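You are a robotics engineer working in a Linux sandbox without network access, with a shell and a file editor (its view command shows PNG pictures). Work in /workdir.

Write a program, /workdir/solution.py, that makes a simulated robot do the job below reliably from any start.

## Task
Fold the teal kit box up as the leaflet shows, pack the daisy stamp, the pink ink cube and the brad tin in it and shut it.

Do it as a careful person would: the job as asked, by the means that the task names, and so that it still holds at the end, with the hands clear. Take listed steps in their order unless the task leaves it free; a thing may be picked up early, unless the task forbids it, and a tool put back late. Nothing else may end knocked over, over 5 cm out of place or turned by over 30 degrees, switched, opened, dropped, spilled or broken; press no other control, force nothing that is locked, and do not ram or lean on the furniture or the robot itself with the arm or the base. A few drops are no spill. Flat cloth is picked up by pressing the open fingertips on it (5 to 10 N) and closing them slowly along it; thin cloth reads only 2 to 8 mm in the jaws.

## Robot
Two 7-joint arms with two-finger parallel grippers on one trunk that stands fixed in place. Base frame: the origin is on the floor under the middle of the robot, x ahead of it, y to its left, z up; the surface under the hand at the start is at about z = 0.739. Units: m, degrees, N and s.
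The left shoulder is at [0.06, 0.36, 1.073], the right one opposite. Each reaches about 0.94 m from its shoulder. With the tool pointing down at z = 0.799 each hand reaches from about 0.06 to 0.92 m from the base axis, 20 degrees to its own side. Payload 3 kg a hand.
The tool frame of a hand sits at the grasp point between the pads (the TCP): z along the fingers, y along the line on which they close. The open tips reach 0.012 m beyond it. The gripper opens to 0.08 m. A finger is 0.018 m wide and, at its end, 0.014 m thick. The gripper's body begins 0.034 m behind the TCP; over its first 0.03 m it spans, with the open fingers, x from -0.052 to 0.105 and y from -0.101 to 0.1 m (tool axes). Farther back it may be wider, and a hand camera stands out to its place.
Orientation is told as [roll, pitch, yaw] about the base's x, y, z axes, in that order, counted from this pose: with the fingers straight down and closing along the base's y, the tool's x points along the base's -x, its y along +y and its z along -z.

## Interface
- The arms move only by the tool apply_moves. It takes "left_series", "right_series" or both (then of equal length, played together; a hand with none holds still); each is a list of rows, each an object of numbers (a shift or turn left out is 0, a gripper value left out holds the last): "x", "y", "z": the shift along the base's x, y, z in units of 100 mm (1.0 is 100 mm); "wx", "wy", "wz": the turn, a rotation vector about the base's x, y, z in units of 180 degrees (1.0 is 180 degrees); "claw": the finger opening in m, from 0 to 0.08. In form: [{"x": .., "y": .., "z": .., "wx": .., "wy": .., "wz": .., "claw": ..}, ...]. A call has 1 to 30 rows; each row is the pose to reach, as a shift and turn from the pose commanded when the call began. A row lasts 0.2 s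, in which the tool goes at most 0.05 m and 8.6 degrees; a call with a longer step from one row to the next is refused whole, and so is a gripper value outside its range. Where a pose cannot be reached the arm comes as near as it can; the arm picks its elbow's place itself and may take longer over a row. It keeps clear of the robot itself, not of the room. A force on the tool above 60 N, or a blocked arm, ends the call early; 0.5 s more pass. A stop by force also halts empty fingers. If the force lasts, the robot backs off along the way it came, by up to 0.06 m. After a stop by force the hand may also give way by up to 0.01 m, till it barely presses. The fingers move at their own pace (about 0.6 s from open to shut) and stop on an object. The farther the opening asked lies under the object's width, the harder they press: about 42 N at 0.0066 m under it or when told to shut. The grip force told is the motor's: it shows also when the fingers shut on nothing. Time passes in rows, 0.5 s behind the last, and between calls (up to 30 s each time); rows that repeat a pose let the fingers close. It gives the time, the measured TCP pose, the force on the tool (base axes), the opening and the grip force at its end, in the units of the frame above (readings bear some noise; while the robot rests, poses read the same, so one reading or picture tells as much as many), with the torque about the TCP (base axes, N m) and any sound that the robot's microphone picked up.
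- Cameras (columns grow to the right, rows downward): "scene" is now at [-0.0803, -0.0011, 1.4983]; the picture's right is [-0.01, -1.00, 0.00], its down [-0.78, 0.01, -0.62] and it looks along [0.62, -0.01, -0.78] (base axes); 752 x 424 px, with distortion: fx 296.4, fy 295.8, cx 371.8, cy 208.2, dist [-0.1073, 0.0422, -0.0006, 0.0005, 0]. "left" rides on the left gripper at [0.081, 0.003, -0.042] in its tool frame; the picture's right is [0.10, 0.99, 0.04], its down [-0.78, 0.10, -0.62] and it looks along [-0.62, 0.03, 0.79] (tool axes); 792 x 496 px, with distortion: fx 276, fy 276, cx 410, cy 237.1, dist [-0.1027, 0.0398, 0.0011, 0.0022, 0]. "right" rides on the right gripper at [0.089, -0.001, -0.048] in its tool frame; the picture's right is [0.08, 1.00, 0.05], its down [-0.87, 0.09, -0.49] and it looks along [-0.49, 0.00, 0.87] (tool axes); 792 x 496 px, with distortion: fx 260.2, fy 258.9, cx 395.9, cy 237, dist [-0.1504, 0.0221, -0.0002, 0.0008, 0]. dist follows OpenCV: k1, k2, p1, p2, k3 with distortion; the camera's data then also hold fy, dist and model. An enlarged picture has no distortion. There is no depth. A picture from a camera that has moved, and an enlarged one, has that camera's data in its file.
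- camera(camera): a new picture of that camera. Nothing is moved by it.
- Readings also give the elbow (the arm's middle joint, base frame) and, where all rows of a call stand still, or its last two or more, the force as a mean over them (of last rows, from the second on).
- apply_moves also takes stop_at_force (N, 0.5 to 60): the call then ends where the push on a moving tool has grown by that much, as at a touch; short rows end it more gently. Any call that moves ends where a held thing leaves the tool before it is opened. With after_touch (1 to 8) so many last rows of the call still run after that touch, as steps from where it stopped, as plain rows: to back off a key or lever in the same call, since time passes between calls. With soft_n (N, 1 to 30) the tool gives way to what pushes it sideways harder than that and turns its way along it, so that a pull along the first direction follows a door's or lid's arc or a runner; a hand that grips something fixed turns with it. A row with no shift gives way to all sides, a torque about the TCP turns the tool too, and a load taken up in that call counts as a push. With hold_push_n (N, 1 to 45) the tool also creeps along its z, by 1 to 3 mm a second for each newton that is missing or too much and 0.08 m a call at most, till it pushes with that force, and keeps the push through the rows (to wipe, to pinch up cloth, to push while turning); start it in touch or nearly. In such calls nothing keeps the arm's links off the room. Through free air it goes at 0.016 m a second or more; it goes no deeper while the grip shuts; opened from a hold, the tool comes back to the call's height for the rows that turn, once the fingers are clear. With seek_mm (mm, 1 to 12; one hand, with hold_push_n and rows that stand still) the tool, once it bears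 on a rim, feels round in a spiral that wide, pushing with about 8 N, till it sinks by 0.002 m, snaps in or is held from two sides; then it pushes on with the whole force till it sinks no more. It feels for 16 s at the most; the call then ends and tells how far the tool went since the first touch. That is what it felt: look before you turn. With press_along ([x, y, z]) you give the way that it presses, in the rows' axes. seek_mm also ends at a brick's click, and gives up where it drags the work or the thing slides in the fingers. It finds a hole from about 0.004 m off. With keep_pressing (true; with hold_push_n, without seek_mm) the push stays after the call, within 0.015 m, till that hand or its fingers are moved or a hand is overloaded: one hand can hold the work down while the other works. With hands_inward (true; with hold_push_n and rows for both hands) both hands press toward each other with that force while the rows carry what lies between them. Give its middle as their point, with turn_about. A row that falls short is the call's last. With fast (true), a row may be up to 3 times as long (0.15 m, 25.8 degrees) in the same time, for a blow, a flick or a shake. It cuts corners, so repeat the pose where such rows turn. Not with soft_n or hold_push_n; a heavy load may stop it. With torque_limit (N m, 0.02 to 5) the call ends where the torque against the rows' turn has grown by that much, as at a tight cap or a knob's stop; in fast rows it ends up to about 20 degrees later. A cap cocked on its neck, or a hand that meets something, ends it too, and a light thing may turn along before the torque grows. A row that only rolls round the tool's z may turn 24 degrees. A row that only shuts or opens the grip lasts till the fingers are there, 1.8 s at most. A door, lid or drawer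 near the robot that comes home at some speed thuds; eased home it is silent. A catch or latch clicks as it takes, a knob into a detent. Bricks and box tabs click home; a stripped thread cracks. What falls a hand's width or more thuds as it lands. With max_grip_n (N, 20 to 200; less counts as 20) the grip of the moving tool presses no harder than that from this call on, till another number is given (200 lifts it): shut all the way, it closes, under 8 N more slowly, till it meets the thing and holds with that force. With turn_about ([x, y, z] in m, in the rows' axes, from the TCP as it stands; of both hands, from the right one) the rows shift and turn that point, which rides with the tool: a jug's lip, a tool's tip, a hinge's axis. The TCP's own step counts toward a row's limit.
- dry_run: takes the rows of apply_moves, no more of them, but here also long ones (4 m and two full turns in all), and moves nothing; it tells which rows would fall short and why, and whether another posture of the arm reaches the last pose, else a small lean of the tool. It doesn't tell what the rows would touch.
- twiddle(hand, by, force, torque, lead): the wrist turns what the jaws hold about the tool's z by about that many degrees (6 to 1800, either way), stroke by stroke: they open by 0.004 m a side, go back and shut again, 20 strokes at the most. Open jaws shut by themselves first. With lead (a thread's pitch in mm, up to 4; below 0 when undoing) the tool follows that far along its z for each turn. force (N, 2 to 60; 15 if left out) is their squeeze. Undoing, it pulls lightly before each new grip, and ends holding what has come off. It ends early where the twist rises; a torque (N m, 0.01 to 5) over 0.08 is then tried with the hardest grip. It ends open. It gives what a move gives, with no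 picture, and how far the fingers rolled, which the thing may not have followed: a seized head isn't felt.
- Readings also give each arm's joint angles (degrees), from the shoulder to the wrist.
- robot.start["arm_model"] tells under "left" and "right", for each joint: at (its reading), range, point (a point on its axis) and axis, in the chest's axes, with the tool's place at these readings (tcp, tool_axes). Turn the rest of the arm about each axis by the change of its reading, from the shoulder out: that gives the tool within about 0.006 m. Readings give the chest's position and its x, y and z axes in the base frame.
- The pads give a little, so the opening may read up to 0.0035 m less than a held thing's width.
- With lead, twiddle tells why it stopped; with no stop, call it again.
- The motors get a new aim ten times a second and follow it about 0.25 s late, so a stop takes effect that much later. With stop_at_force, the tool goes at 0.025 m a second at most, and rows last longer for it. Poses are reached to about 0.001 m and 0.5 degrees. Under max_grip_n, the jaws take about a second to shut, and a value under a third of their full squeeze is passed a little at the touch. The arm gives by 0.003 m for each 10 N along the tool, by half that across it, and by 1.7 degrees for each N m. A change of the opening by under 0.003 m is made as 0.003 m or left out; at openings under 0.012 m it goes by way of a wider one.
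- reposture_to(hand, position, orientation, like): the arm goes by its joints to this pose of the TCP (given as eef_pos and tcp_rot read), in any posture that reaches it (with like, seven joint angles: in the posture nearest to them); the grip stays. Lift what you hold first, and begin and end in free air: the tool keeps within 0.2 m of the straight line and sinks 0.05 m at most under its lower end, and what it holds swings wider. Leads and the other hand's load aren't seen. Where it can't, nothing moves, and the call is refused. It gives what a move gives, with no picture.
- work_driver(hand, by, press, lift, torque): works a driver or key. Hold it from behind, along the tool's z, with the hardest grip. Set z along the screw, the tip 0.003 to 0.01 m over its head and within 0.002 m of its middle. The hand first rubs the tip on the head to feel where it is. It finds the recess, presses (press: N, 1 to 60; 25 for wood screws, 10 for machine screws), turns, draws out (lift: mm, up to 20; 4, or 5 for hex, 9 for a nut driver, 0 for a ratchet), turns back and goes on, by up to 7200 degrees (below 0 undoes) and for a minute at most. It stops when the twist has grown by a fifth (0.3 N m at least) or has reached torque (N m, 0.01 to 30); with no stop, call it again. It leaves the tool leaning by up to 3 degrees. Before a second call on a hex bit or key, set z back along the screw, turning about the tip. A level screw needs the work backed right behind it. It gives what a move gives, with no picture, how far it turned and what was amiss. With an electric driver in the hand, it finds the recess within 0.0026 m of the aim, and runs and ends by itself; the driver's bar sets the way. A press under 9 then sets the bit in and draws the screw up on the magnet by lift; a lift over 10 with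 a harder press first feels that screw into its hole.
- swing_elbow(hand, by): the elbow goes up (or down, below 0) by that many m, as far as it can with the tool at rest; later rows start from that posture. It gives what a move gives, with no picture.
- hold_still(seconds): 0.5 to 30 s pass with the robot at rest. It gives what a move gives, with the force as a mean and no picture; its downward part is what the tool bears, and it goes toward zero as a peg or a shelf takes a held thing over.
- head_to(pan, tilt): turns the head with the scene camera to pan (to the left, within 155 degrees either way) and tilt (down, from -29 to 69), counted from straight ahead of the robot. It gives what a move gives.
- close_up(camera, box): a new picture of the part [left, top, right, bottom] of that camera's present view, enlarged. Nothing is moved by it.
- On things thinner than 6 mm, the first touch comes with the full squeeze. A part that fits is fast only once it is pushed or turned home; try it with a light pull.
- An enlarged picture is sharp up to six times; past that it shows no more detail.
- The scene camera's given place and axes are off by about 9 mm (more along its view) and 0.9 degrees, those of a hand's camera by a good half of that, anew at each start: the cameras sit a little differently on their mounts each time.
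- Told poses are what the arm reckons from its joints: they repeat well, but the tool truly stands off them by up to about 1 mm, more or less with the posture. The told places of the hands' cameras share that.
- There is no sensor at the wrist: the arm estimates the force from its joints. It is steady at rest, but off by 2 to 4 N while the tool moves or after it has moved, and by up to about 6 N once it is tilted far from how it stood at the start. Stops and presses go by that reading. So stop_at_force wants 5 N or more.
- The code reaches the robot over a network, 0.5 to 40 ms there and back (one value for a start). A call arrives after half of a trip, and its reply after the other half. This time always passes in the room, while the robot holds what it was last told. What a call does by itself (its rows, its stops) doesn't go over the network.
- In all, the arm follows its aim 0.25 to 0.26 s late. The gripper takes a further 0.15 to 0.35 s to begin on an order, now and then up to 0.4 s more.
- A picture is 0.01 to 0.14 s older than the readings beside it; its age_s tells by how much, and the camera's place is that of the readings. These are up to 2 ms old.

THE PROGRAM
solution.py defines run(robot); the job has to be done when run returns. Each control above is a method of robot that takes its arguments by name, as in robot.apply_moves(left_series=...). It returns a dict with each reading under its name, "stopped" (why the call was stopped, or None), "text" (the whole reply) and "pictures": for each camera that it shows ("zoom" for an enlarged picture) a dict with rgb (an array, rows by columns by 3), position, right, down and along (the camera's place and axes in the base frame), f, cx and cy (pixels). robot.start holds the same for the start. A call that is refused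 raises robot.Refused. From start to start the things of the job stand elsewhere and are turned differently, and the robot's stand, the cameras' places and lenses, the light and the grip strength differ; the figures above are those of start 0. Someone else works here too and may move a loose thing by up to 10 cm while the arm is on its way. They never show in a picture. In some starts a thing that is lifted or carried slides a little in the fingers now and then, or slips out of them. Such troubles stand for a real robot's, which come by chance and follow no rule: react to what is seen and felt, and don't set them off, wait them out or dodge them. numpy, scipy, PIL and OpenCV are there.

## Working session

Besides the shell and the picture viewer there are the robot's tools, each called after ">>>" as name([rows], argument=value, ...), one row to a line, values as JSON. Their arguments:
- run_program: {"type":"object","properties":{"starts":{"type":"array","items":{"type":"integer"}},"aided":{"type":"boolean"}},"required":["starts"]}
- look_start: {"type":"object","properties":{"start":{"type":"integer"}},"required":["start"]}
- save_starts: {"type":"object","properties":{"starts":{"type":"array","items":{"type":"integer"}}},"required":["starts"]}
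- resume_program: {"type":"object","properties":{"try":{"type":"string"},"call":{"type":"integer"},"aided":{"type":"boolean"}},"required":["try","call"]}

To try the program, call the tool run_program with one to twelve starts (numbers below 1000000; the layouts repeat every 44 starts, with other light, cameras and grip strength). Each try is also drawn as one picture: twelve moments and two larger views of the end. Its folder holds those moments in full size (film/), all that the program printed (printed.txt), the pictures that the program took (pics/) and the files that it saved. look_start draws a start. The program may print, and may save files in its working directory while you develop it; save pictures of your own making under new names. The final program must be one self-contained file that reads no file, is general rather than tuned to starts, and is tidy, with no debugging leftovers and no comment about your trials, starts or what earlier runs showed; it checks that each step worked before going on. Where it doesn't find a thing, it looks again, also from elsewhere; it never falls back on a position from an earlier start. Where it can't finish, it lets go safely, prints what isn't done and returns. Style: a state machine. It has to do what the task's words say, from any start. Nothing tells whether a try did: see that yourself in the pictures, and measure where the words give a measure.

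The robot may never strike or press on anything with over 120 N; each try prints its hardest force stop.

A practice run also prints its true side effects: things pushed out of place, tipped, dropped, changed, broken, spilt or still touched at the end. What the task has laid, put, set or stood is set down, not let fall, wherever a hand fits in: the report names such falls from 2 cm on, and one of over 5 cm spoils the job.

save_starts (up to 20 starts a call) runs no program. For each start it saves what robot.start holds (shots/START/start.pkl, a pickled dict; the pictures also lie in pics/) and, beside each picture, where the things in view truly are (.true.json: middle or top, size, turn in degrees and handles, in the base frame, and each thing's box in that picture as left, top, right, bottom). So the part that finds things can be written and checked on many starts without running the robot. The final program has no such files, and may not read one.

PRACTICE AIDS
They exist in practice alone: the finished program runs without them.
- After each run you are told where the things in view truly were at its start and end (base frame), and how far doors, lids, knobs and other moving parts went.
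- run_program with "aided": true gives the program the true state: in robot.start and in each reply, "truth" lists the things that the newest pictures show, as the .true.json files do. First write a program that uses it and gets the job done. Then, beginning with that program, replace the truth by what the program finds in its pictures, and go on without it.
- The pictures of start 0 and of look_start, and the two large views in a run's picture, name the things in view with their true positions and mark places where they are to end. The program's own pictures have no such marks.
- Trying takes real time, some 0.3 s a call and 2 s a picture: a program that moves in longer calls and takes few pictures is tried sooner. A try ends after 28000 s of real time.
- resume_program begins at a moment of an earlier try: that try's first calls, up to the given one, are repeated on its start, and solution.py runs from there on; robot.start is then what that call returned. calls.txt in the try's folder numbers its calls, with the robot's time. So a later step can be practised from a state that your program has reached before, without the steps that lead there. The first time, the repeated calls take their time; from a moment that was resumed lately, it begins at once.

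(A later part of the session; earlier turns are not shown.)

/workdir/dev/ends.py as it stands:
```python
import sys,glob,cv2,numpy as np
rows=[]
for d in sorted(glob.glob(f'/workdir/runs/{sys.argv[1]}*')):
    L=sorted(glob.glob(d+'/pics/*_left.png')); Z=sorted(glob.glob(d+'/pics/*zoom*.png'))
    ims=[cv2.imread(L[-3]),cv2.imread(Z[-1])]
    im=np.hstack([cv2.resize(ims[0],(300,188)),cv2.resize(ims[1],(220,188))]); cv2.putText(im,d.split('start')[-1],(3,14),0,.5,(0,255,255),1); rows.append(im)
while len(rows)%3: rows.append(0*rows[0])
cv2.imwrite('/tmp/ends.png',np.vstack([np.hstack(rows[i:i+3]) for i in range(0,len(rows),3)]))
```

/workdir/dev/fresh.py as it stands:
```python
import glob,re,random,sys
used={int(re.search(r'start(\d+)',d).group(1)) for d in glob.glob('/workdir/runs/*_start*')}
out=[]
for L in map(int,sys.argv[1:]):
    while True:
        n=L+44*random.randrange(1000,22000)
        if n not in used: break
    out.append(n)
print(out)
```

>>> run_program(starts=[946004,91042,276679,522247,847674,220988,202292,541533,423218,462687,887113,930322])

```text
start 946004: the program ran to its end; ended at 1041 s after 566 calls; force stops 0; side effects: none; picture: runs/074_start946004/film.png
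truly, at the start (base frame, m): teal kit box middle [0.521, -0.162, 0.739], turned -99.0 degrees; daisy stamp middle [0.5, 0.168, 0.754], turned -154.0 degrees; teal kit box inside top [0.522, -0.162, 0.741], turned -99.0 degrees; pink ink cube middle [0.561, 0.127, 0.754], turned 105.0 degrees; brad tin middle [0.621, 0.093, 0.753], turned 164.0 degrees; kit goods board middle [0.556, 0.14, 0.741], turned 64.0 degrees; teal kit box right side middle [0.503, -0.272, 0.739], turned to 0.0 degrees (shut 90.0, open 0.0); teal kit box right front ear middle [0.407, -0.256, 0.739], turned to -0.0 degrees (shut 90.0, open 0.0); teal kit box front wall middle [0.425, -0.147, 0.739], turned to -0.0 degrees (shut 90.0, open 0.0); teal kit box wall top middle [0.398, -0.142, 0.739], turned to -0.0 degrees (shut 90.0, open 0.0); teal kit box inner wall middle [0.371, -0.138, 0.739], turned to -0.0 degrees (shut 90.0, open 0.0); teal kit box right back ear middle [0.598, -0.286, 0.739], turned to 0.0 degrees (shut 90.0, open 0.0); teal kit box back wall middle [0.616, -0.177, 0.739], turned to -0.0 degrees (shut 90.0, open 0.0); teal kit box left side middle [0.538, -0.052, 0.739], turned to -0.0 degrees (shut 90.0, open 0.0); teal kit box left front ear middle [0.442, -0.037, 0.739], turned to -0.0 degrees (shut 90.0, open 0.0); teal kit box right lid wing middle [0.693, -0.291, 0.739], turned to 0.0 degrees (shut 90.0, open 0.0)
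truly, at the end (base frame, m): teal kit box middle [0.477, -0.106, 0.739], turned -180.0 degrees; teal kit box back wall middle [0.477, -0.179, 0.764], turned to 87.4 degrees (shut 90.0, open 0.0); teal kit box lid middle [0.477, -0.113, 0.788], turned to 93.3 degrees (shut 90.0, open 0.0); kit goods board middle [0.556, 0.14, 0.741], turned 64.0 degrees; teal kit box left lid wing middle [0.559, -0.11, 0.769], turned to 87.8 degrees (shut 90.0, open 0.0); teal kit box right lid wing middle [0.394, -0.111, 0.769], turned to 88.4 degrees (shut 90.0, open 0.0); teal kit box left side middle [0.563, -0.106, 0.764], turned to 89.5 degrees (shut 90.0, open 0.0); teal kit box right side middle [0.39, -0.107, 0.764], turned to 89.5 degrees (shut 90.0, open 0.0)
truly, parts that move: teal kit box right side turns from 90 (shut) to 0 (open) degrees: 0 at the start, 0 to 135.8 on the way, 89.5 at the end; teal kit box right front ear turns from 90 (shut) to 0 (open) degrees: -0 at the start, -2.7 to 149.6 on the way, 89.6 at the end; teal kit box front wall turns from 90 (shut) to 0 (open) degrees: -0 at the start, -1.2 to 90.6 on the way, 89.4 at the end; teal kit box wall top turns from 90 (shut) to 0 (open) degrees: -0 at the start, -0 to 97.3 on the way, 92.8 at the end; teal kit box inner wall turns from 90 (shut) to 0 (open) degrees: -0 at the start, -1.6 to 108.1 on the way, 86.3 at the end; teal kit box right back ear turns from 90 (shut) to 0 (open) degrees: 0 at the start, -2.7 to 147.6 on the way, 89.4 at the end; teal kit box back wall turns from 90 (shut) to 0 (open) degrees: -0 at the start, -6.4 to 90.5 on the way, 87.4 at the end; teal kit box left side turns from 90 (shut) to 0 (open) degrees: -0 at the start, -0 to 136.3 on the way, 89.5 at the end
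The box is folded, packed and shut.

start 91042: the program ran to its end; ended at 1002 s after 540 calls; force stops 0; side effects: none; picture: runs/074_start91042/film.png
truly, at the start (base frame, m): teal kit box middle [0.476, -0.118, 0.74], turned -67.0 degrees; daisy stamp middle [0.369, 0.198, 0.755], turned 92.0 degrees; teal kit box inside top [0.478, -0.117, 0.742], turned -67.0 degrees; pink ink cube middle [0.429, 0.177, 0.755], turned 120.0 degrees; brad tin middle [0.474, 0.085, 0.754], turned -92.0 degrees; teal kit box right side middle [0.52, -0.22, 0.74], turned to 0.0 degrees (shut 90.0, open 0.0); kit goods board middle [0.434, 0.147, 0.742], turned 41.0 degrees; teal kit box back wall middle [0.565, -0.08, 0.74], turned to -0.0 degrees (shut 90.0, open 0.0); teal kit box right back ear middle [0.608, -0.183, 0.74], turned to 0.0 degrees (shut 90.0, open 0.0); teal kit box front wall middle [0.388, -0.156, 0.74], turned to -0.0 degrees (shut 90.0, open 0.0); teal kit box right front ear middle [0.43, -0.258, 0.74], turned to -0.0 degrees (shut 90.0, open 0.0); teal kit box wall top middle [0.362, -0.167, 0.74], turned to -0.0 degrees (shut 90.0, open 0.0); teal kit box left side middle [0.433, -0.016, 0.74], turned to 0.0 degrees (shut 90.0, open 0.0); teal kit box inner wall middle [0.337, -0.177, 0.74], turned to -0.0 degrees (shut 90.0, open 0.0); teal kit box left back ear middle [0.521, 0.022, 0.74], turned to 0.0 degrees (shut 90.0, open 0.0); teal kit box lid middle [0.648, -0.045, 0.74], turned to -0.0 degrees (shut 90.0, open 0.0)
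truly, at the end (base frame, m): teal kit box middle [0.476, -0.106, 0.74], turned -180.0 degrees; teal kit box back wall middle [0.477, -0.178, 0.765], turned to 87.4 degrees (shut 90.0, open 0.0); teal kit box lid middle [0.476, -0.113, 0.789], turned to 93.1 degrees (shut 90.0, open 0.0); kit goods board middle [0.434, 0.147, 0.742], turned 41.0 degrees; teal kit box left lid wing middle [0.559, -0.109, 0.77], turned to 88.6 degrees (shut 90.0, open 0.0); teal kit box right lid wing middle [0.394, -0.11, 0.77], turned to 88.0 degrees (shut 90.0, open 0.0); teal kit box left side middle [0.563, -0.105, 0.765], turned to 89.5 degrees (shut 90.0, open 0.0); teal kit box right side middle [0.389, -0.106, 0.765], turned to 89.5 degrees (shut 90.0, open 0.0)
truly, parts that move: teal kit box right side turns from 90 (shut) to 0 (open) degrees: 0 at the start, 0 to 136 on the way, 89.5 at the end; teal kit box back wall turns from 90 (shut) to 0 (open) degrees: -0 at the start, -6.6 to 90.5 on the way, 87.4 at the end; teal kit box right back ear turns from 90 (shut) to 0 (open) degrees: 0 at the start, -3.1 to 146.7 on the way, 89.4 at the end; teal kit box front wall turns from 90 (shut) to 0 (open) degrees: -0 at the start, -0 to 90.6 on the way, 89.4 at the end; teal kit box right front ear turns from 90 (shut) to 0 (open) degrees: -0 at the start, -3.2 to 149.7 on the way, 89.6 at the end; teal kit box wall top turns from 90 (shut) to 0 (open) degrees: -0 at the start, -0 to 97.9 on the way, 92.4 at the end; teal kit box left side turns from 90 (shut) to 0 (open) degrees: 0 at the start, 0 to 136 on the way, 89.5 at the end; teal kit box inner wall turns from 90 (shut) to 0 (open) degrees: -0 at the start, -0 to 106.7 on the way, 86.8 at the end
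The box is folded, packed and shut.

start 276679: the program ran to its end; ended at 975 s after 520 calls; force stops 0; side effects: none; picture: runs/074_start276679/film.png
truly, at the start (base frame, m): teal kit box middle [0.415, 0.017, 0.736], turned -105.0 degrees; daisy stamp middle [0.488, 0.279, 0.75], turned 40.0 degrees; teal kit box inside top [0.416, 0.016, 0.737], turned -105.0 degrees; pink ink cube middle [0.555, 0.267, 0.75], turned -119.0 degrees; brad tin middle [0.616, 0.235, 0.749], turned 65.0 degrees; teal kit box right back ear middle [0.479, -0.115, 0.736], turned to 0.0 degrees (shut 90.0, open 0.0); teal kit box right lid wing middle [0.573, -0.129, 0.736], turned to 0.0 degrees (shut 90.0, open 0.0); teal kit box back wall middle [0.508, -0.008, 0.736], turned to -0.0 degrees (shut 90.0, open 0.0); teal kit box lid middle [0.596, -0.031, 0.736], turned to 0.0 degrees (shut 90.0, open 0.0); teal kit box right side middle [0.387, -0.091, 0.736], turned to 0.0 degrees (shut 90.0, open 0.0); kit goods board middle [0.539, 0.271, 0.737], turned 66.0 degrees; teal kit box lid flap middle [0.68, -0.053, 0.736], turned to 0.0 degrees (shut 90.0, open 0.0); teal kit box left lid wing middle [0.624, 0.066, 0.736], turned to 0.0 degrees (shut 90.0, open 0.0); teal kit box left back ear middle [0.535, 0.1, 0.736], turned to 0.0 degrees (shut 90.0, open 0.0); teal kit box right front ear middle [0.292, -0.066, 0.736], turned to -0.0 degrees (shut 90.0, open 0.0); teal kit box left side middle [0.443, 0.124, 0.736], turned to -0.0 degrees (shut 90.0, open 0.0)
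truly, at the end (base frame, m): teal kit box middle [0.474, -0.014, 0.736], turned -180.0 degrees; kit goods board middle [0.539, 0.271, 0.737], turned 66.0 degrees; teal kit box back wall middle [0.474, -0.087, 0.761], turned to 87.4 degrees (shut 90.0, open 0.0)
truly, parts that move: teal kit box right back ear turns from 90 (shut) to 0 (open) degrees: 0 at the start, -3.9 to 147.3 on the way, 89.4 at the end; teal kit box right lid wing turns from 90 (shut) to 0 (open) degrees: 0 at the start, 0 to 150.7 on the way, 88.4 at the end; teal kit box back wall turns from 90 (shut) to 0 (open) degrees: -0 at the start, -1.9 to 90.5 on the way, 87.4 at the end; teal kit box lid turns from 90 (shut) to 0 (open) degrees: 0 at the start, -0.2 to 93.2 on the way, 93.2 at the end; teal kit box right side turns from 90 (shut) to 0 (open) degrees: 0 at the start, 0 to 136.4 on the way, 89.3 at the end; teal kit box lid flap turns from 90 (shut) to 0 (open) degrees: 0 at the start, 0 to 103 on the way, 86.4 at the end; teal kit box left lid wing turns from 90 (shut) to 0 (open) degrees: 0 at the start, 0 to 150.2 on the way, 88.2 at the end; teal kit box left back ear turns from 90 (shut) to 0 (open) degrees: 0 at the start, -2.7 to 146.2 on the way, 89.4 at the end
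The box is folded, packed and shut.

start 522247: the program ran to its end; ended at 1075 s after 571 calls; force stops 0; side effects: none; picture: runs/074_start522247/film.png
truly, at the start (base frame, m): teal kit box middle [0.538, -0.148, 0.732], turned -153.0 degrees; daisy stamp middle [0.722, 0.025, 0.747], turned 147.0 degrees; teal kit box inside top [0.539, -0.15, 0.734], turned -153.0 degrees; pink ink cube middle [0.695, 0.09, 0.747], turned 26.0 degrees; brad tin middle [0.696, 0.157, 0.746], turned -173.0 degrees; teal kit box lid middle [0.623, -0.316, 0.732], turned to 0.0 degrees (shut 90.0, open 0.0); teal kit box back wall middle [0.582, -0.234, 0.732], turned to -0.0 degrees (shut 90.0, open 0.0); teal kit box left lid wing middle [0.714, -0.273, 0.732], turned to 0.0 degrees (shut 90.0, open 0.0); teal kit box lid flap middle [0.662, -0.393, 0.732], turned to 0.0 degrees (shut 90.0, open 0.0); teal kit box left back ear middle [0.681, -0.184, 0.732], turned to 0.0 degrees (shut 90.0, open 0.0); teal kit box right lid wing middle [0.535, -0.364, 0.732], turned to 0.0 degrees (shut 90.0, open 0.0); teal kit box right back ear middle [0.483, -0.284, 0.732], turned to 0.0 degrees (shut 90.0, open 0.0); teal kit box left side middle [0.638, -0.098, 0.732], turned to -0.0 degrees (shut 90.0, open 0.0); teal kit box right side middle [0.439, -0.199, 0.732], turned to -0.0 degrees (shut 90.0, open 0.0); teal kit box inner wall middle [0.47, -0.013, 0.732], turned to -0.0 degrees (shut 90.0, open 0.0); kit goods board middle [0.708, 0.096, 0.734], turned -161.0 degrees
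truly, at the end (base frame, m): teal kit box middle [0.507, -0.063, 0.732], turned 175.0 degrees; teal kit box back wall middle [0.501, -0.135, 0.757], turned to 87.4 degrees (shut 90.0, open 0.0); teal kit box lid middle [0.507, -0.07, 0.78], turned to 93.2 degrees (shut 90.0, open 0.0)
truly, parts that move: teal kit box lid turns from 90 (shut) to 0 (open) degrees: 0 at the start, -0.8 to 93.2 on the way, 93.2 at the end; teal kit box back wall turns from 90 (shut) to 0 (open) degrees: -0 at the start, -2.2 to 90.5 on the way, 87.4 at the end; teal kit box left lid wing turns from 90 (shut) to 0 (open) degrees: 0 at the start, 0 to 149.6 on the way, 88.1 at the end; teal kit box lid flap turns from 90 (shut) to 0 (open) degrees: 0 at the start, 0 to 101.5 on the way, 86.4 at the end; teal kit box left back ear turns from 90 (shut) to 0 (open) degrees: 0 at the start, -3.5 to 148.1 on the way, 89.4 at the end; teal kit box right lid wing turns from 90 (shut) to 0 (open) degrees: 0 at the start, 0 to 149.8 on the way, 88.2 at the end; teal kit box right back ear turns from 90 (shut) to 0 (open) degrees: 0 at the start, -2.8 to 148.5 on the way, 89.4 at the end; teal kit box left side turns from 90 (shut) to 0 (open) degrees: -0 at the start, -0 to 136.2 on the way, 89.4 at the end
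The box is folded, packed and shut.

start 847674: the program ran to its end; ended at 1037 s after 568 calls; force stops 0; side effects: none; picture: runs/074_start847674/film.png
truly, at the start (base frame, m): teal kit box middle [0.408, -0.086, 0.732], turned -111.0 degrees; daisy stamp middle [0.613, 0.044, 0.746], turned 121.0 degrees; teal kit box inside top [0.41, -0.087, 0.733], turned -111.0 degrees; pink ink cube middle [0.546, 0.093, 0.745], turned 10.0 degrees; brad tin middle [0.515, 0.175, 0.745], turned -103.0 degrees; kit goods board middle [0.566, 0.104, 0.733], turned -134.0 degrees; teal kit box right lid wing middle [0.549, -0.249, 0.732], turned to 0.0 degrees (shut 90.0, open 0.0); teal kit box lid middle [0.582, -0.154, 0.732], turned to 0.0 degrees (shut 90.0, open 0.0); teal kit box lid flap middle [0.663, -0.185, 0.732], turned to 0.0 degrees (shut 90.0, open 0.0); teal kit box right back ear middle [0.457, -0.224, 0.732], turned to 0.0 degrees (shut 90.0, open 0.0); teal kit box back wall middle [0.498, -0.121, 0.732], turned to -0.0 degrees (shut 90.0, open 0.0); teal kit box left lid wing middle [0.622, -0.062, 0.732], turned to 0.0 degrees (shut 90.0, open 0.0); teal kit box left back ear middle [0.537, -0.018, 0.732], turned to 0.0 degrees (shut 90.0, open 0.0); teal kit box left side middle [0.448, 0.017, 0.732], turned to -0.0 degrees (shut 90.0, open 0.0); teal kit box right side middle [0.368, -0.19, 0.732], turned to 0.0 degrees (shut 90.0, open 0.0); teal kit box left front ear middle [0.357, 0.052, 0.732], turned to -0.0 degrees (shut 90.0, open 0.0)
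truly, at the end (base frame, m): teal kit box middle [0.474, -0.089, 0.732], turned -180.0 degrees; teal kit box back wall middle [0.474, -0.162, 0.756], turned to 87.5 degrees (shut 90.0, open 0.0); teal kit box lid middle [0.474, -0.096, 0.78], turned to 93.3 degrees (shut 90.0, open 0.0); teal kit box left lid wing middle [0.557, -0.093, 0.761], turned to 88.0 degrees (shut 90.0, open 0.0); teal kit box right lid wing middle [0.391, -0.093, 0.761], turned to 88.4 degrees (shut 90.0, open 0.0); teal kit box left side middle [0.561, -0.089, 0.756], turned to 89.4 degrees (shut 90.0, open 0.0)
truly, parts that move: teal kit box right lid wing turns from 90 (shut) to 0 (open) degrees: 0 at the start, 0 to 150.7 on the way, 88.4 at the end; teal kit box lid turns from 90 (shut) to 0 (open) degrees: 0 at the start, -0.3 to 93.3 on the way, 93.3 at the end; teal kit box lid flap turns from 90 (shut) to 0 (open) degrees: 0 at the start, 0 to 106.9 on the way, 86.3 at the end; teal kit box right back ear turns from 90 (shut) to 0 (open) degrees: 0 at the start, -4.2 to 146.2 on the way, 89.4 at the end; teal kit box back wall turns from 90 (shut) to 0 (open) degrees: -0 at the start, -1.6 to 90.5 on the way, 87.5 at the end; teal kit box left lid wing turns from 90 (shut) to 0 (open) degrees: 0 at the start, 0 to 149.4 on the way, 88 at the end; teal kit box left back ear turns from 90 (shut) to 0 (open) degrees: 0 at the start, -2.3 to 147.9 on the way, 89.4 at the end; teal kit box left side turns from 90 (shut) to 0 (open) degrees: -0 at the start, -0 to 135.5 on the way, 89.4 at the end
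The box is folded, packed and shut.

start 220988: the program ran to its end; ended at 1095 s after 588 calls; force stops 0; side effects: none; picture: runs/074_start220988/film.png
truly, at the start (base frame, m): teal kit box middle [0.524, -0.199, 0.737], turned 171.0 degrees; daisy stamp middle [0.562, 0.087, 0.752], turned 94.0 degrees; teal kit box inside top [0.523, -0.201, 0.739], turned 171.0 degrees; pink ink cube middle [0.573, 0.164, 0.752], turned 164.0 degrees; brad tin middle [0.576, 0.22, 0.751], turned -72.0 degrees; teal kit box front wall middle [0.539, -0.104, 0.737], turned to -0.0 degrees (shut 90.0, open 0.0); teal kit box wall top middle [0.543, -0.077, 0.737], turned to -0.0 degrees (shut 90.0, open 0.0); teal kit box right side middle [0.414, -0.182, 0.737], turned to 0.0 degrees (shut 90.0, open 0.0); teal kit box back wall middle [0.508, -0.294, 0.737], turned to -0.0 degrees (shut 90.0, open 0.0); teal kit box left side middle [0.633, -0.217, 0.737], turned to -0.0 degrees (shut 90.0, open 0.0); teal kit box right front ear middle [0.43, -0.085, 0.737], turned to -0.0 degrees (shut 90.0, open 0.0); kit goods board middle [0.572, 0.151, 0.739], turned -174.0 degrees; teal kit box inner wall middle [0.548, -0.05, 0.737], turned to -0.0 degrees (shut 90.0, open 0.0); teal kit box left front ear middle [0.649, -0.121, 0.737], turned to -0.0 degrees (shut 90.0, open 0.0); teal kit box right back ear middle [0.399, -0.276, 0.737], turned to 0.0 degrees (shut 90.0, open 0.0); teal kit box left back ear middle [0.618, -0.312, 0.737], turned to 0.0 degrees (shut 90.0, open 0.0)
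truly, at the end (base frame, m): teal kit box middle [0.478, -0.09, 0.737], turned -180.0 degrees; teal kit box back wall middle [0.478, -0.163, 0.762], turned to 87.4 degrees (shut 90.0, open 0.0); kit goods board middle [0.572, 0.151, 0.739], turned -174.0 degrees; teal kit box lid middle [0.478, -0.097, 0.786], turned to 93.3 degrees (shut 90.0, open 0.0); teal kit box left lid wing middle [0.56, -0.094, 0.767], turned to 88.6 degrees (shut 90.0, open 0.0); teal kit box right lid wing middle [0.396, -0.095, 0.767], turned to 89.0 degrees (shut 90.0, open 0.0); teal kit box left side middle [0.565, -0.09, 0.762], turned to 89.4 degrees (shut 90.0, open 0.0); teal kit box right side middle [0.391, -0.091, 0.762], turned to 89.4 degrees (shut 90.0, open 0.0)
truly, parts that move: teal kit box front wall turns from 90 (shut) to 0 (open) degrees: -0 at the start, -1.2 to 90.6 on the way, 89.4 at the end; teal kit box wall top turns from 90 (shut) to 0 (open) degrees: -0 at the start, -0 to 98.5 on the way, 91.2 at the end; teal kit box right side turns from 90 (shut) to 0 (open) degrees: 0 at the start, 0 to 136.1 on the way, 89.4 at the end; teal kit box back wall turns from 90 (shut) to 0 (open) degrees: -0 at the start, -5.2 to 90.5 on the way, 87.4 at the end; teal kit box left side turns from 90 (shut) to 0 (open) degrees: -0 at the start, -0 to 135.7 on the way, 89.4 at the end; teal kit box right front ear turns from 90 (shut) to 0 (open) degrees: -0 at the start, -3.3 to 145.4 on the way, 89.6 at the end; teal kit box inner wall turns from 90 (shut) to 0 (open) degrees: -0 at the start, -1.6 to 106.6 on the way, 88 at the end; teal kit box left front ear turns from 90 (shut) to 0 (open) degrees: -0 at the start, -2.5 to 149.9 on the way, 89.6 at the end
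The box is folded, packed and shut.

start 202292: the program ran to its end; ended at 1049 s after 555 calls; force stops 0; side effects: none; picture: runs/074_start202292/film.png
truly, at the start (base frame, m): teal kit box middle [0.484, -0.031, 0.746], turned 180.0 degrees; daisy stamp middle [0.504, 0.37, 0.76], turned -65.0 degrees; teal kit box inside top [0.484, -0.033, 0.747], turned 180.0 degrees; pink ink cube middle [0.517, 0.304, 0.759], turned 112.0 degrees; brad tin middle [0.541, 0.2, 0.759], turned -51.0 degrees; teal kit box back wall middle [0.483, -0.127, 0.746], turned to -0.0 degrees (shut 90.0, open 0.0); teal kit box right side middle [0.372, -0.031, 0.746], turned to 0.0 degrees (shut 90.0, open 0.0); teal kit box left side middle [0.595, -0.032, 0.746], turned to -0.0 degrees (shut 90.0, open 0.0); teal kit box right back ear middle [0.372, -0.126, 0.746], turned to 0.0 degrees (shut 90.0, open 0.0); teal kit box left back ear middle [0.594, -0.128, 0.746], turned to 0.0 degrees (shut 90.0, open 0.0); teal kit box front wall middle [0.484, 0.065, 0.746], turned to -0.0 degrees (shut 90.0, open 0.0); kit goods board middle [0.528, 0.29, 0.747], turned 9.0 degrees; teal kit box lid middle [0.482, -0.218, 0.746], turned to 0.0 degrees (shut 90.0, open 0.0); teal kit box wall top middle [0.484, 0.093, 0.746], turned to -0.0 degrees (shut 90.0, open 0.0); teal kit box right front ear middle [0.373, 0.067, 0.746], turned to -0.0 degrees (shut 90.0, open 0.0); teal kit box left front ear middle [0.595, 0.066, 0.746], turned to -0.0 degrees (shut 90.0, open 0.0)
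truly, at the end (base frame, m): teal kit box middle [0.477, -0.06, 0.746], turned -180.0 degrees; kit goods board middle [0.528, 0.29, 0.747], turned 9.0 degrees; teal kit box back wall middle [0.477, -0.132, 0.77], turned to 87.5 degrees (shut 90.0, open 0.0); teal kit box lid middle [0.477, -0.067, 0.794], turned to 93.4 degrees (shut 90.0, open 0.0)
truly, parts that move: teal kit box back wall turns from 90 (shut) to 0 (open) degrees: -0 at the start, -2.1 to 90.5 on the way, 87.5 at the end; teal kit box right side turns from 90 (shut) to 0 (open) degrees: 0 at the start, 0 to 136.7 on the way, 89.6 at the end; teal kit box left side turns from 90 (shut) to 0 (open) degrees: -0 at the start, -0 to 136.7 on the way, 89.6 at the end; teal kit box right back ear turns from 90 (shut) to 0 (open) degrees: 0 at the start, -4.4 to 147.3 on the way, 89.4 at the end; teal kit box left back ear turns from 90 (shut) to 0 (open) degrees: 0 at the start, -4.5 to 146.6 on the way, 89.4 at the end; teal kit box front wall turns from 90 (shut) to 0 (open) degrees: -0 at the start, -0 to 90.6 on the way, 89.4 at the end; teal kit box lid turns from 90 (shut) to 0 (open) degrees: 0 at the start, -0.5 to 93.4 on the way, 93.4 at the end; teal kit box wall top turns from 90 (shut) to 0 (open) degrees: -0 at the start, -0 to 97.8 on the way, 93.8 at the end
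The box is folded, packed and shut.

start 541533: the program ran to its end; ended at 1043 s after 568 calls; force stops 1, the hardest at 60 N; side effects: none; picture: runs/074_start541533/film.png
truly, at the start (base frame, m): teal kit box middle [0.447, -0.078, 0.746], turned -58.0 degrees; daisy stamp middle [0.388, 0.201, 0.761], turned -45.0 degrees; teal kit box inside top [0.448, -0.077, 0.748], turned -58.0 degrees; pink ink cube middle [0.456, 0.215, 0.761], turned -47.0 degrees; brad tin middle [0.527, 0.259, 0.761], turned 102.0 degrees; teal kit box right side middle [0.505, -0.172, 0.746], turned to -0.0 degrees (shut 90.0, open 0.0); teal kit box right back ear middle [0.586, -0.122, 0.746], turned to 0.0 degrees (shut 90.0, open 0.0); kit goods board middle [0.47, 0.232, 0.748], turned 124.0 degrees; teal kit box right front ear middle [0.422, -0.223, 0.746], turned to -0.0 degrees (shut 90.0, open 0.0); teal kit box back wall middle [0.529, -0.027, 0.746], turned to -0.0 degrees (shut 90.0, open 0.0); teal kit box front wall middle [0.365, -0.128, 0.746], turned to -0.0 degrees (shut 90.0, open 0.0); teal kit box right lid wing middle [0.661, -0.063, 0.746], turned to 0.0 degrees (shut 90.0, open 0.0); teal kit box wall top middle [0.341, -0.143, 0.746], turned to -0.0 degrees (shut 90.0, open 0.0); teal kit box lid middle [0.606, 0.021, 0.746], turned to 0.0 degrees (shut 90.0, open 0.0); teal kit box inner wall middle [0.318, -0.157, 0.746], turned to -0.0 degrees (shut 90.0, open 0.0); teal kit box left side middle [0.388, 0.017, 0.746], turned to -0.0 degrees (shut 90.0, open 0.0)
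truly, at the end (base frame, m): teal kit box middle [0.475, -0.076, 0.746], turned -180.0 degrees; kit goods board middle [0.47, 0.232, 0.748], turned 124.0 degrees; teal kit box back wall middle [0.475, -0.149, 0.771], turned to 87.4 degrees (shut 90.0, open 0.0); teal kit box lid middle [0.475, -0.083, 0.795], turned to 93.1 degrees (shut 90.0, open 0.0)
truly, parts that move: teal kit box right side turns from 90 (shut) to 0 (open) degrees: -0 at the start, -0 to 136.4 on the way, 89.3 at the end; teal kit box right back ear turns from 90 (shut) to 0 (open) degrees: 0 at the start, -3.9 to 145.8 on the way, 89.4 at the end; teal kit box right front ear turns from 90 (shut) to 0 (open) degrees: -0 at the start, -3.9 to 147.1 on the way, 89.6 at the end; teal kit box back wall turns from 90 (shut) to 0 (open) degrees: -0 at the start, -1.7 to 90.5 on the way, 87.4 at the end; teal kit box front wall turns from 90 (shut) to 0 (open) degrees: -0 at the start, -0.9 to 90.6 on the way, 89.4 at the end; teal kit box right lid wing turns from 90 (shut) to 0 (open) degrees: 0 at the start, 0 to 150.7 on the way, 88.3 at the end; teal kit box wall top turns from 90 (shut) to 0 (open) degrees: -0 at the start, -0 to 98.4 on the way, 90.3 at the end; teal kit box lid turns from 90 (shut) to 0 (open) degrees: 0 at the start, -0.8 to 93.1 on the way, 93.1 at the end
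Setback in the state act: stopped in row 3 (left hand): the force on the tool passed its limit at 60 N (the readings are from after the stop); the commanded pose is now the measured one
The box is folded, packed and shut.

start 423218: the program ran to its end; ended at 1062 s after 561 calls; force stops 0; side effects: none; picture: runs/074_start423218/film.png
truly, at the start (base frame, m): teal kit box middle [0.556, -0.122, 0.751], turned -168.0 degrees; daisy stamp middle [0.621, 0.224, 0.765], turned 56.0 degrees; teal kit box inside top [0.557, -0.124, 0.752], turned -168.0 degrees; pink ink cube middle [0.551, 0.177, 0.765], turned -6.0 degrees; brad tin middle [0.501, 0.111, 0.764], turned 32.0 degrees; kit goods board middle [0.563, 0.183, 0.752], turned -35.0 degrees; teal kit box back wall middle [0.576, -0.216, 0.751], turned to -0.0 degrees (shut 90.0, open 0.0); teal kit box lid middle [0.595, -0.305, 0.751], turned to 0.0 degrees (shut 90.0, open 0.0); teal kit box left back ear middle [0.685, -0.193, 0.751], turned to 0.0 degrees (shut 90.0, open 0.0); teal kit box left lid wing middle [0.694, -0.288, 0.751], turned to 0.0 degrees (shut 90.0, open 0.0); teal kit box right back ear middle [0.467, -0.238, 0.751], turned to 0.0 degrees (shut 90.0, open 0.0); teal kit box right lid wing middle [0.497, -0.329, 0.751], turned to 0.0 degrees (shut 90.0, open 0.0); teal kit box left side middle [0.665, -0.099, 0.751], turned to -0.0 degrees (shut 90.0, open 0.0); teal kit box lid flap middle [0.613, -0.39, 0.751], turned to 0.0 degrees (shut 90.0, open 0.0); teal kit box right side middle [0.448, -0.145, 0.751], turned to 0.0 degrees (shut 90.0, open 0.0); teal kit box inner wall middle [0.525, 0.026, 0.751], turned to -0.0 degrees (shut 90.0, open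 0.0)
truly, at the end (base frame, m): teal kit box middle [0.477, -0.105, 0.751], turned -180.0 degrees; teal kit box back wall middle [0.477, -0.177, 0.775], turned to 87.6 degrees (shut 90.0, open 0.0); kit goods board middle [0.563, 0.183, 0.752], turned -35.0 degrees; teal kit box lid middle [0.477, -0.112, 0.799], turned to 93.1 degrees (shut 90.0, open 0.0); teal kit box left lid wing middle [0.559, -0.108, 0.78], turned to 88.5 degrees (shut 90.0, open 0.0); teal kit box right lid wing middle [0.394, -0.109, 0.78], turned to 88.3 degrees (shut 90.0, open 0.0); teal kit box left side middle [0.563, -0.104, 0.775], turned to 89.3 degrees (shut 90.0, open 0.0); teal kit box right side middle [0.39, -0.105, 0.775], turned to 89.3 degrees (shut 90.0, open 0.0)
truly, parts that move: teal kit box back wall turns from 90 (shut) to 0 (open) degrees: -0 at the start, -1.3 to 90.5 on the way, 87.6 at the end; teal kit box lid turns from 90 (shut) to 0 (open) degrees: 0 at the start, -0.8 to 93.1 on the way, 93.1 at the end; teal kit box left back ear turns from 90 (shut) to 0 (open) degrees: 0 at the start, -3.8 to 146.1 on the way, 89.4 at the end; teal kit box left lid wing turns from 90 (shut) to 0 (open) degrees: 0 at the start, 0 to 150.8 on the way, 88.5 at the end; teal kit box right back ear turns from 90 (shut) to 0 (open) degrees: 0 at the start, -3.7 to 146.7 on the way, 89.4 at the end; teal kit box right lid wing turns from 90 (shut) to 0 (open) degrees: 0 at the start, 0 to 150 on the way, 88.3 at the end; teal kit box left side turns from 90 (shut) to 0 (open) degrees: -0 at the start, -0 to 136.4 on the way, 89.3 at the end; teal kit box lid flap turns from 90 (shut) to 0 (open) degrees: 0 at the start, 0 to 103.2 on the way, 86.6 at the end
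The box is folded, packed and shut.

start 462687: the program ran to its end; ended at 1050 s after 562 calls; force stops 0; side effects: none; picture: runs/074_start462687/film.png
truly, at the start (base frame, m): teal kit box middle [0.574, -0.098, 0.745], turned 159.0 degrees; daisy stamp middle [0.62, 0.142, 0.759], turned -71.0 degrees; teal kit box inside top [0.573, -0.1, 0.747], turned 159.0 degrees; pink ink cube middle [0.531, 0.166, 0.76], turned -176.0 degrees; brad tin middle [0.449, 0.194, 0.759], turned -49.0 degrees; teal kit box back wall middle [0.54, -0.188, 0.745], turned to -0.0 degrees (shut 90.0, open 0.0); teal kit box left back ear middle [0.644, -0.227, 0.745], turned to 0.0 degrees (shut 90.0, open 0.0); kit goods board middle [0.539, 0.183, 0.747], turned -106.0 degrees; teal kit box left side middle [0.678, -0.137, 0.745], turned to -0.0 degrees (shut 90.0, open 0.0); teal kit box lid middle [0.508, -0.274, 0.745], turned to 0.0 degrees (shut 90.0, open 0.0); teal kit box left lid wing middle [0.601, -0.312, 0.745], turned to 0.0 degrees (shut 90.0, open 0.0); teal kit box right back ear middle [0.436, -0.149, 0.745], turned to 0.0 degrees (shut 90.0, open 0.0); teal kit box right side middle [0.47, -0.059, 0.745], turned to 0.0 degrees (shut 90.0, open 0.0); teal kit box right lid wing middle [0.413, -0.241, 0.745], turned to 0.0 degrees (shut 90.0, open 0.0); teal kit box front wall middle [0.608, -0.008, 0.745], turned to -0.0 degrees (shut 90.0, open 0.0); teal kit box left front ear middle [0.712, -0.046, 0.745], turned to -0.0 degrees (shut 90.0, open 0.0)
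truly, at the end (base frame, m): teal kit box middle [0.475, -0.075, 0.745], turned 180.0 degrees; kit goods board middle [0.539, 0.183, 0.747], turned -106.0 degrees; teal kit box back wall middle [0.475, -0.148, 0.77], turned to 87.4 degrees (shut 90.0, open 0.0); teal kit box lid middle [0.475, -0.082, 0.793], turned to 93.3 degrees (shut 90.0, open 0.0)
truly, parts that move: teal kit box back wall turns from 90 (shut) to 0 (open) degrees: -0 at the start, -1.7 to 90.5 on the way, 87.4 at the end; teal kit box left back ear turns from 90 (shut) to 0 (open) degrees: 0 at the start, -2.9 to 146.8 on the way, 89.4 at the end; teal kit box left side turns from 90 (shut) to 0 (open) degrees: -0 at the start, -0 to 135.9 on the way, 89.4 at the end; teal kit box lid turns from 90 (shut) to 0 (open) degrees: 0 at the start, -0.7 to 93.3 on the way, 93.3 at the end; teal kit box left lid wing turns from 90 (shut) to 0 (open) degrees: 0 at the start, 0 to 151.2 on the way, 89 at the end; teal kit box right back ear turns from 90 (shut) to 0 (open) degrees: 0 at the start, -4.7 to 146.6 on the way, 89.4 at the end; teal kit box right side turns from 90 (shut) to 0 (open) degrees: 0 at the start, 0 to 136.8 on the way, 89.4 at the end; teal kit box right lid wing turns from 90 (shut) to 0 (open) degrees: 0 at the start, 0 to 149.9 on the way, 88.3 at the end
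The box is folded, packed and shut.

start 887113: the program ran to its end; ended at 1055 s after 571 calls; force stops 0; side effects: none; picture: runs/074_start887113/film.png
truly, at the start (base frame, m): teal kit box middle [0.413, -0.197, 0.74], turned -95.0 degrees; daisy stamp middle [0.336, 0.088, 0.754], turned 68.0 degrees; teal kit box inside top [0.415, -0.197, 0.741], turned -95.0 degrees; pink ink cube middle [0.393, 0.123, 0.754], turned -119.0 degrees; brad tin middle [0.488, 0.104, 0.754], turned -167.0 degrees; teal kit box right lid wing middle [0.594, -0.314, 0.74], turned to 0.0 degrees (shut 90.0, open 0.0); teal kit box right back ear middle [0.498, -0.316, 0.74], turned to 0.0 degrees (shut 90.0, open 0.0); teal kit box lid middle [0.6, -0.214, 0.74], turned to -0.0 degrees (shut 90.0, open 0.0); teal kit box lid flap middle [0.686, -0.222, 0.74], turned to 0.0 degrees (shut 90.0, open 0.0); teal kit box back wall middle [0.509, -0.205, 0.74], turned to -0.0 degrees (shut 90.0, open 0.0); teal kit box right side middle [0.403, -0.307, 0.74], turned to 0.0 degrees (shut 90.0, open 0.0); teal kit box left lid wing middle [0.612, -0.114, 0.74], turned to 0.0 degrees (shut 90.0, open 0.0); teal kit box left back ear middle [0.519, -0.095, 0.74], turned to 0.0 degrees (shut 90.0, open 0.0); kit box leaflet middle [0.926, -0.249, 0.871], turned -87.0 degrees; teal kit box right front ear middle [0.306, -0.298, 0.74], turned to -0.0 degrees (shut 90.0, open 0.0); teal kit box left side middle [0.423, -0.086, 0.74], turned to 0.0 degrees (shut 90.0, open 0.0)
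truly, at the end (base frame, m): teal kit box middle [0.475, -0.075, 0.74], turned 180.0 degrees; teal kit box back wall middle [0.474, -0.148, 0.765], turned to 87.6 degrees (shut 90.0, open 0.0); teal kit box lid middle [0.475, -0.082, 0.788], turned to 93.2 degrees (shut 90.0, open 0.0)
truly, parts that move: teal kit box right lid wing turns from 90 (shut) to 0 (open) degrees: 0 at the start, 0 to 150.2 on the way, 88.7 at the end; teal kit box right back ear turns from 90 (shut) to 0 (open) degrees: 0 at the start, -3.5 to 147.9 on the way, 89.4 at the end; teal kit box lid turns from 90 (shut) to 0 (open) degrees: -0 at the start, -0 to 93.2 on the way, 93.2 at the end; teal kit box lid flap turns from 90 (shut) to 0 (open) degrees: 0 at the start, 0 to 102.4 on the way, 86.5 at the end; teal kit box back wall turns from 90 (shut) to 0 (open) degrees: -0 at the start, -1.6 to 90.5 on the way, 87.6 at the end; teal kit box right side turns from 90 (shut) to 0 (open) degrees: 0 at the start, 0 to 136.2 on the way, 89.3 at the end; teal kit box left lid wing turns from 90 (shut) to 0 (open) degrees: 0 at the start, 0 to 151.3 on the way, 88.8 at the end; teal kit box left back ear turns from 90 (shut) to 0 (open) degrees: 0 at the start, -4.4 to 146.1 on the way, 89.4 at the end
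The box is folded, packed and shut.

start 930322: the program ran to its end; ended at 1070 s after 565 calls; force stops 0; side effects: none; picture: runs/074_start930322/film.png
truly, at the start (base frame, m): teal kit box middle [0.496, -0.241, 0.75], turned -79.0 degrees; daisy stamp middle [0.504, 0.04, 0.764], turned 59.0 degrees; teal kit box inside top [0.497, -0.24, 0.751], turned -79.0 degrees; pink ink cube middle [0.574, 0.072, 0.764], turned -11.0 degrees; brad tin middle [0.636, 0.017, 0.764], turned 130.0 degrees; teal kit box right back ear middle [0.611, -0.331, 0.75], turned to 0.0 degrees (shut 90.0, open 0.0); teal kit box right side middle [0.517, -0.35, 0.75], turned to 0.0 degrees (shut 90.0, open 0.0); teal kit box right lid wing middle [0.702, -0.302, 0.75], turned to 0.0 degrees (shut 90.0, open 0.0); teal kit box back wall middle [0.59, -0.222, 0.75], turned to -0.0 degrees (shut 90.0, open 0.0); teal kit box right front ear middle [0.422, -0.369, 0.75], turned to -0.0 degrees (shut 90.0, open 0.0); kit goods board middle [0.581, 0.044, 0.751], turned 82.0 degrees; teal kit box lid middle [0.679, -0.204, 0.75], turned to 0.0 degrees (shut 90.0, open 0.0); teal kit box front wall middle [0.401, -0.26, 0.75], turned to -0.0 degrees (shut 90.0, open 0.0); teal kit box wall top middle [0.374, -0.265, 0.75], turned to -0.0 degrees (shut 90.0, open 0.0); teal kit box left back ear middle [0.568, -0.113, 0.75], turned to 0.0 degrees (shut 90.0, open 0.0); teal kit box lid flap middle [0.764, -0.187, 0.75], turned to 0.0 degrees (shut 90.0, open 0.0)
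truly, at the end (base frame, m): teal kit box middle [0.476, -0.12, 0.75], turned -180.0 degrees; teal kit box back wall middle [0.476, -0.192, 0.775], turned to 87.4 degrees (shut 90.0, open 0.0); teal kit box lid middle [0.476, -0.127, 0.798], turned to 93.4 degrees (shut 90.0, open 0.0); teal kit box left lid wing middle [0.559, -0.124, 0.779], turned to 88.5 degrees (shut 90.0, open 0.0); teal kit box right lid wing middle [0.393, -0.124, 0.779], turned to 88.1 degrees (shut 90.0, open 0.0); teal kit box left side middle [0.563, -0.12, 0.775], turned to 89.4 degrees (shut 90.0, open 0.0); teal kit box right side middle [0.389, -0.12, 0.775], turned to 89.4 degrees (shut 90.0, open 0.0)
truly, parts that move: teal kit box right back ear turns from 90 (shut) to 0 (open) degrees: 0 at the start, -5 to 145.5 on the way, 89.4 at the end; teal kit box right side turns from 90 (shut) to 0 (open) degrees: 0 at the start, 0 to 137 on the way, 89.4 at the end; teal kit box right lid wing turns from 90 (shut) to 0 (open) degrees: 0 at the start, 0 to 149.3 on the way, 88.1 at the end; teal kit box back wall turns from 90 (shut) to 0 (open) degrees: -0 at the start, -1.9 to 90.5 on the way, 87.4 at the end; teal kit box right front ear turns from 90 (shut) to 0 (open) degrees: -0 at the start, -5 to 143.1 on the way, 89.6 at the end; teal kit box lid turns from 90 (shut) to 0 (open) degrees: 0 at the start, -1 to 93.4 on the way, 93.4 at the end; teal kit box front wall turns from 90 (shut) to 0 (open) degrees: -0 at the start, -1.2 to 90.9 on the way, 89.4 at the end; teal kit box wall top turns from 90 (shut) to 0 (open) degrees: -0 at the start, -0 to 90.5 on the way, 90.5 at the end
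The box is folded, packed and shut.
```

```bash
cd /workdir && python3 dev/ends.py 074; grep -n "60 N\|stopped" runs/074_start541533/calls.txt | cut -c1-200 | head; head -3 runs/074_start541533/calls.txt | cut -c1-200
```

```text
1 4.5 s reposture_to
2 9.4 s reposture_to
3 10.4 s head_to
```

View /tmp/ends.png

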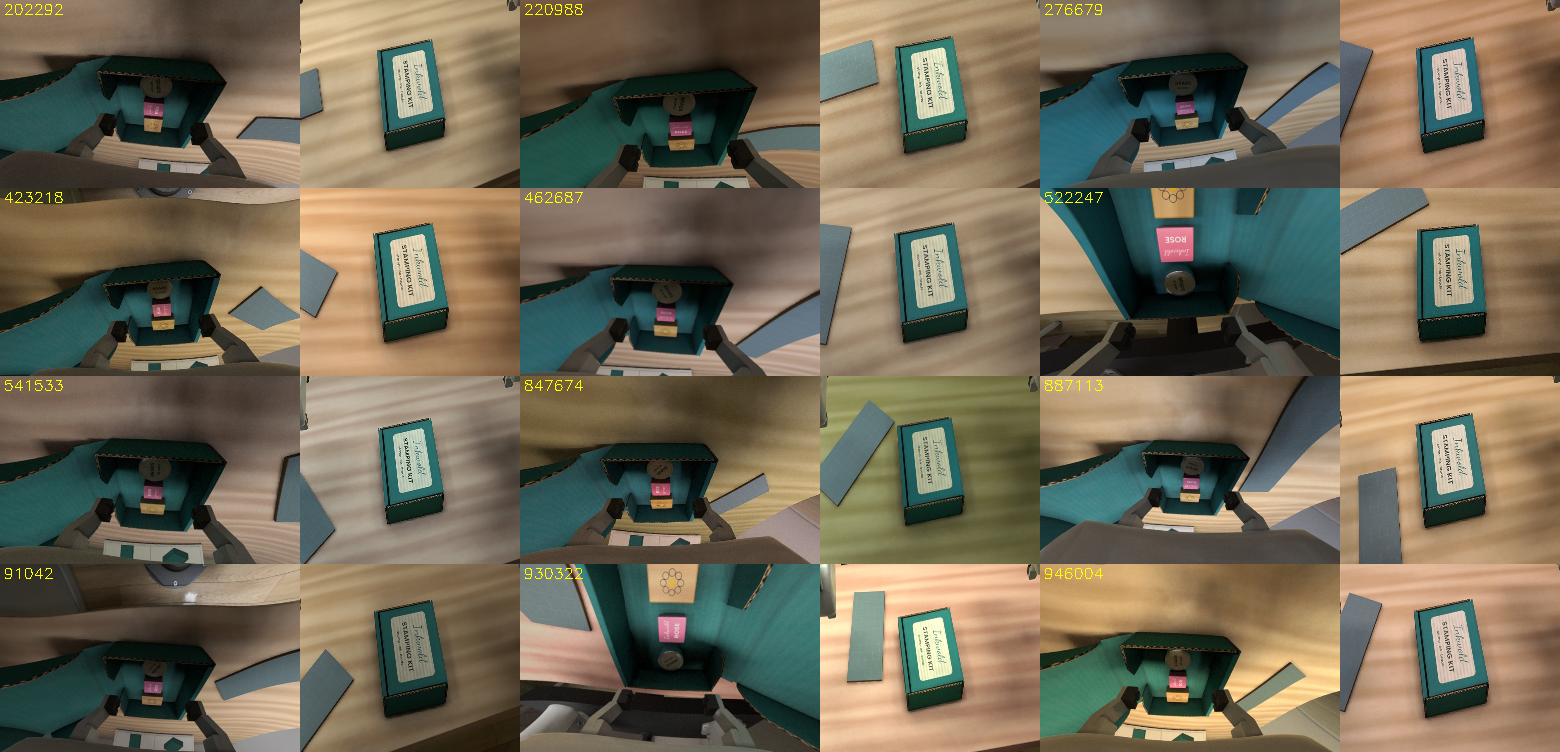

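```bash
cd /workdir; cmp solution.py bak/solution074.py && grep -n "#" solution.py | grep -v -- "-----"; grep -n "open(\|pickle\|truth\|print(" solution.py; python3 -m pyflakes solution.py 2>&1 | head; wc -l solution.py; python3 dev/fresh.py 31 34 35 37 38 40 42 43 19 28 41 5
```

```text
201:ELBOW_ROOM = 270, 690  # The arms stay inside this border until the table's end has been seen.
855:# Each good has its slot in the tray and an outline. Its hue is stronger in one ring round its middle than in another.
794:        cost = self.trouble(places, np.r_[footprint(box), site.sweep], site.support)
809:        here, card = np.array([box["x"], box["y"], goal[2] + wrap(box["yaw"] - goal[2])]), footprint(box)
832:def footprint(box):
1660:            print(f"Setback in the state {state}: {setback}")
1663:    print(f"Not done: {', '.join(undone)}." if undone else "The box is folded, packed and shut.")
python3.13: No module named pyflakes
1663 solution.py
[63699, 923858, 515847, 337121, 427806, 582336, 328810, 197515, 455815, 188612, 499925, 924577]
```

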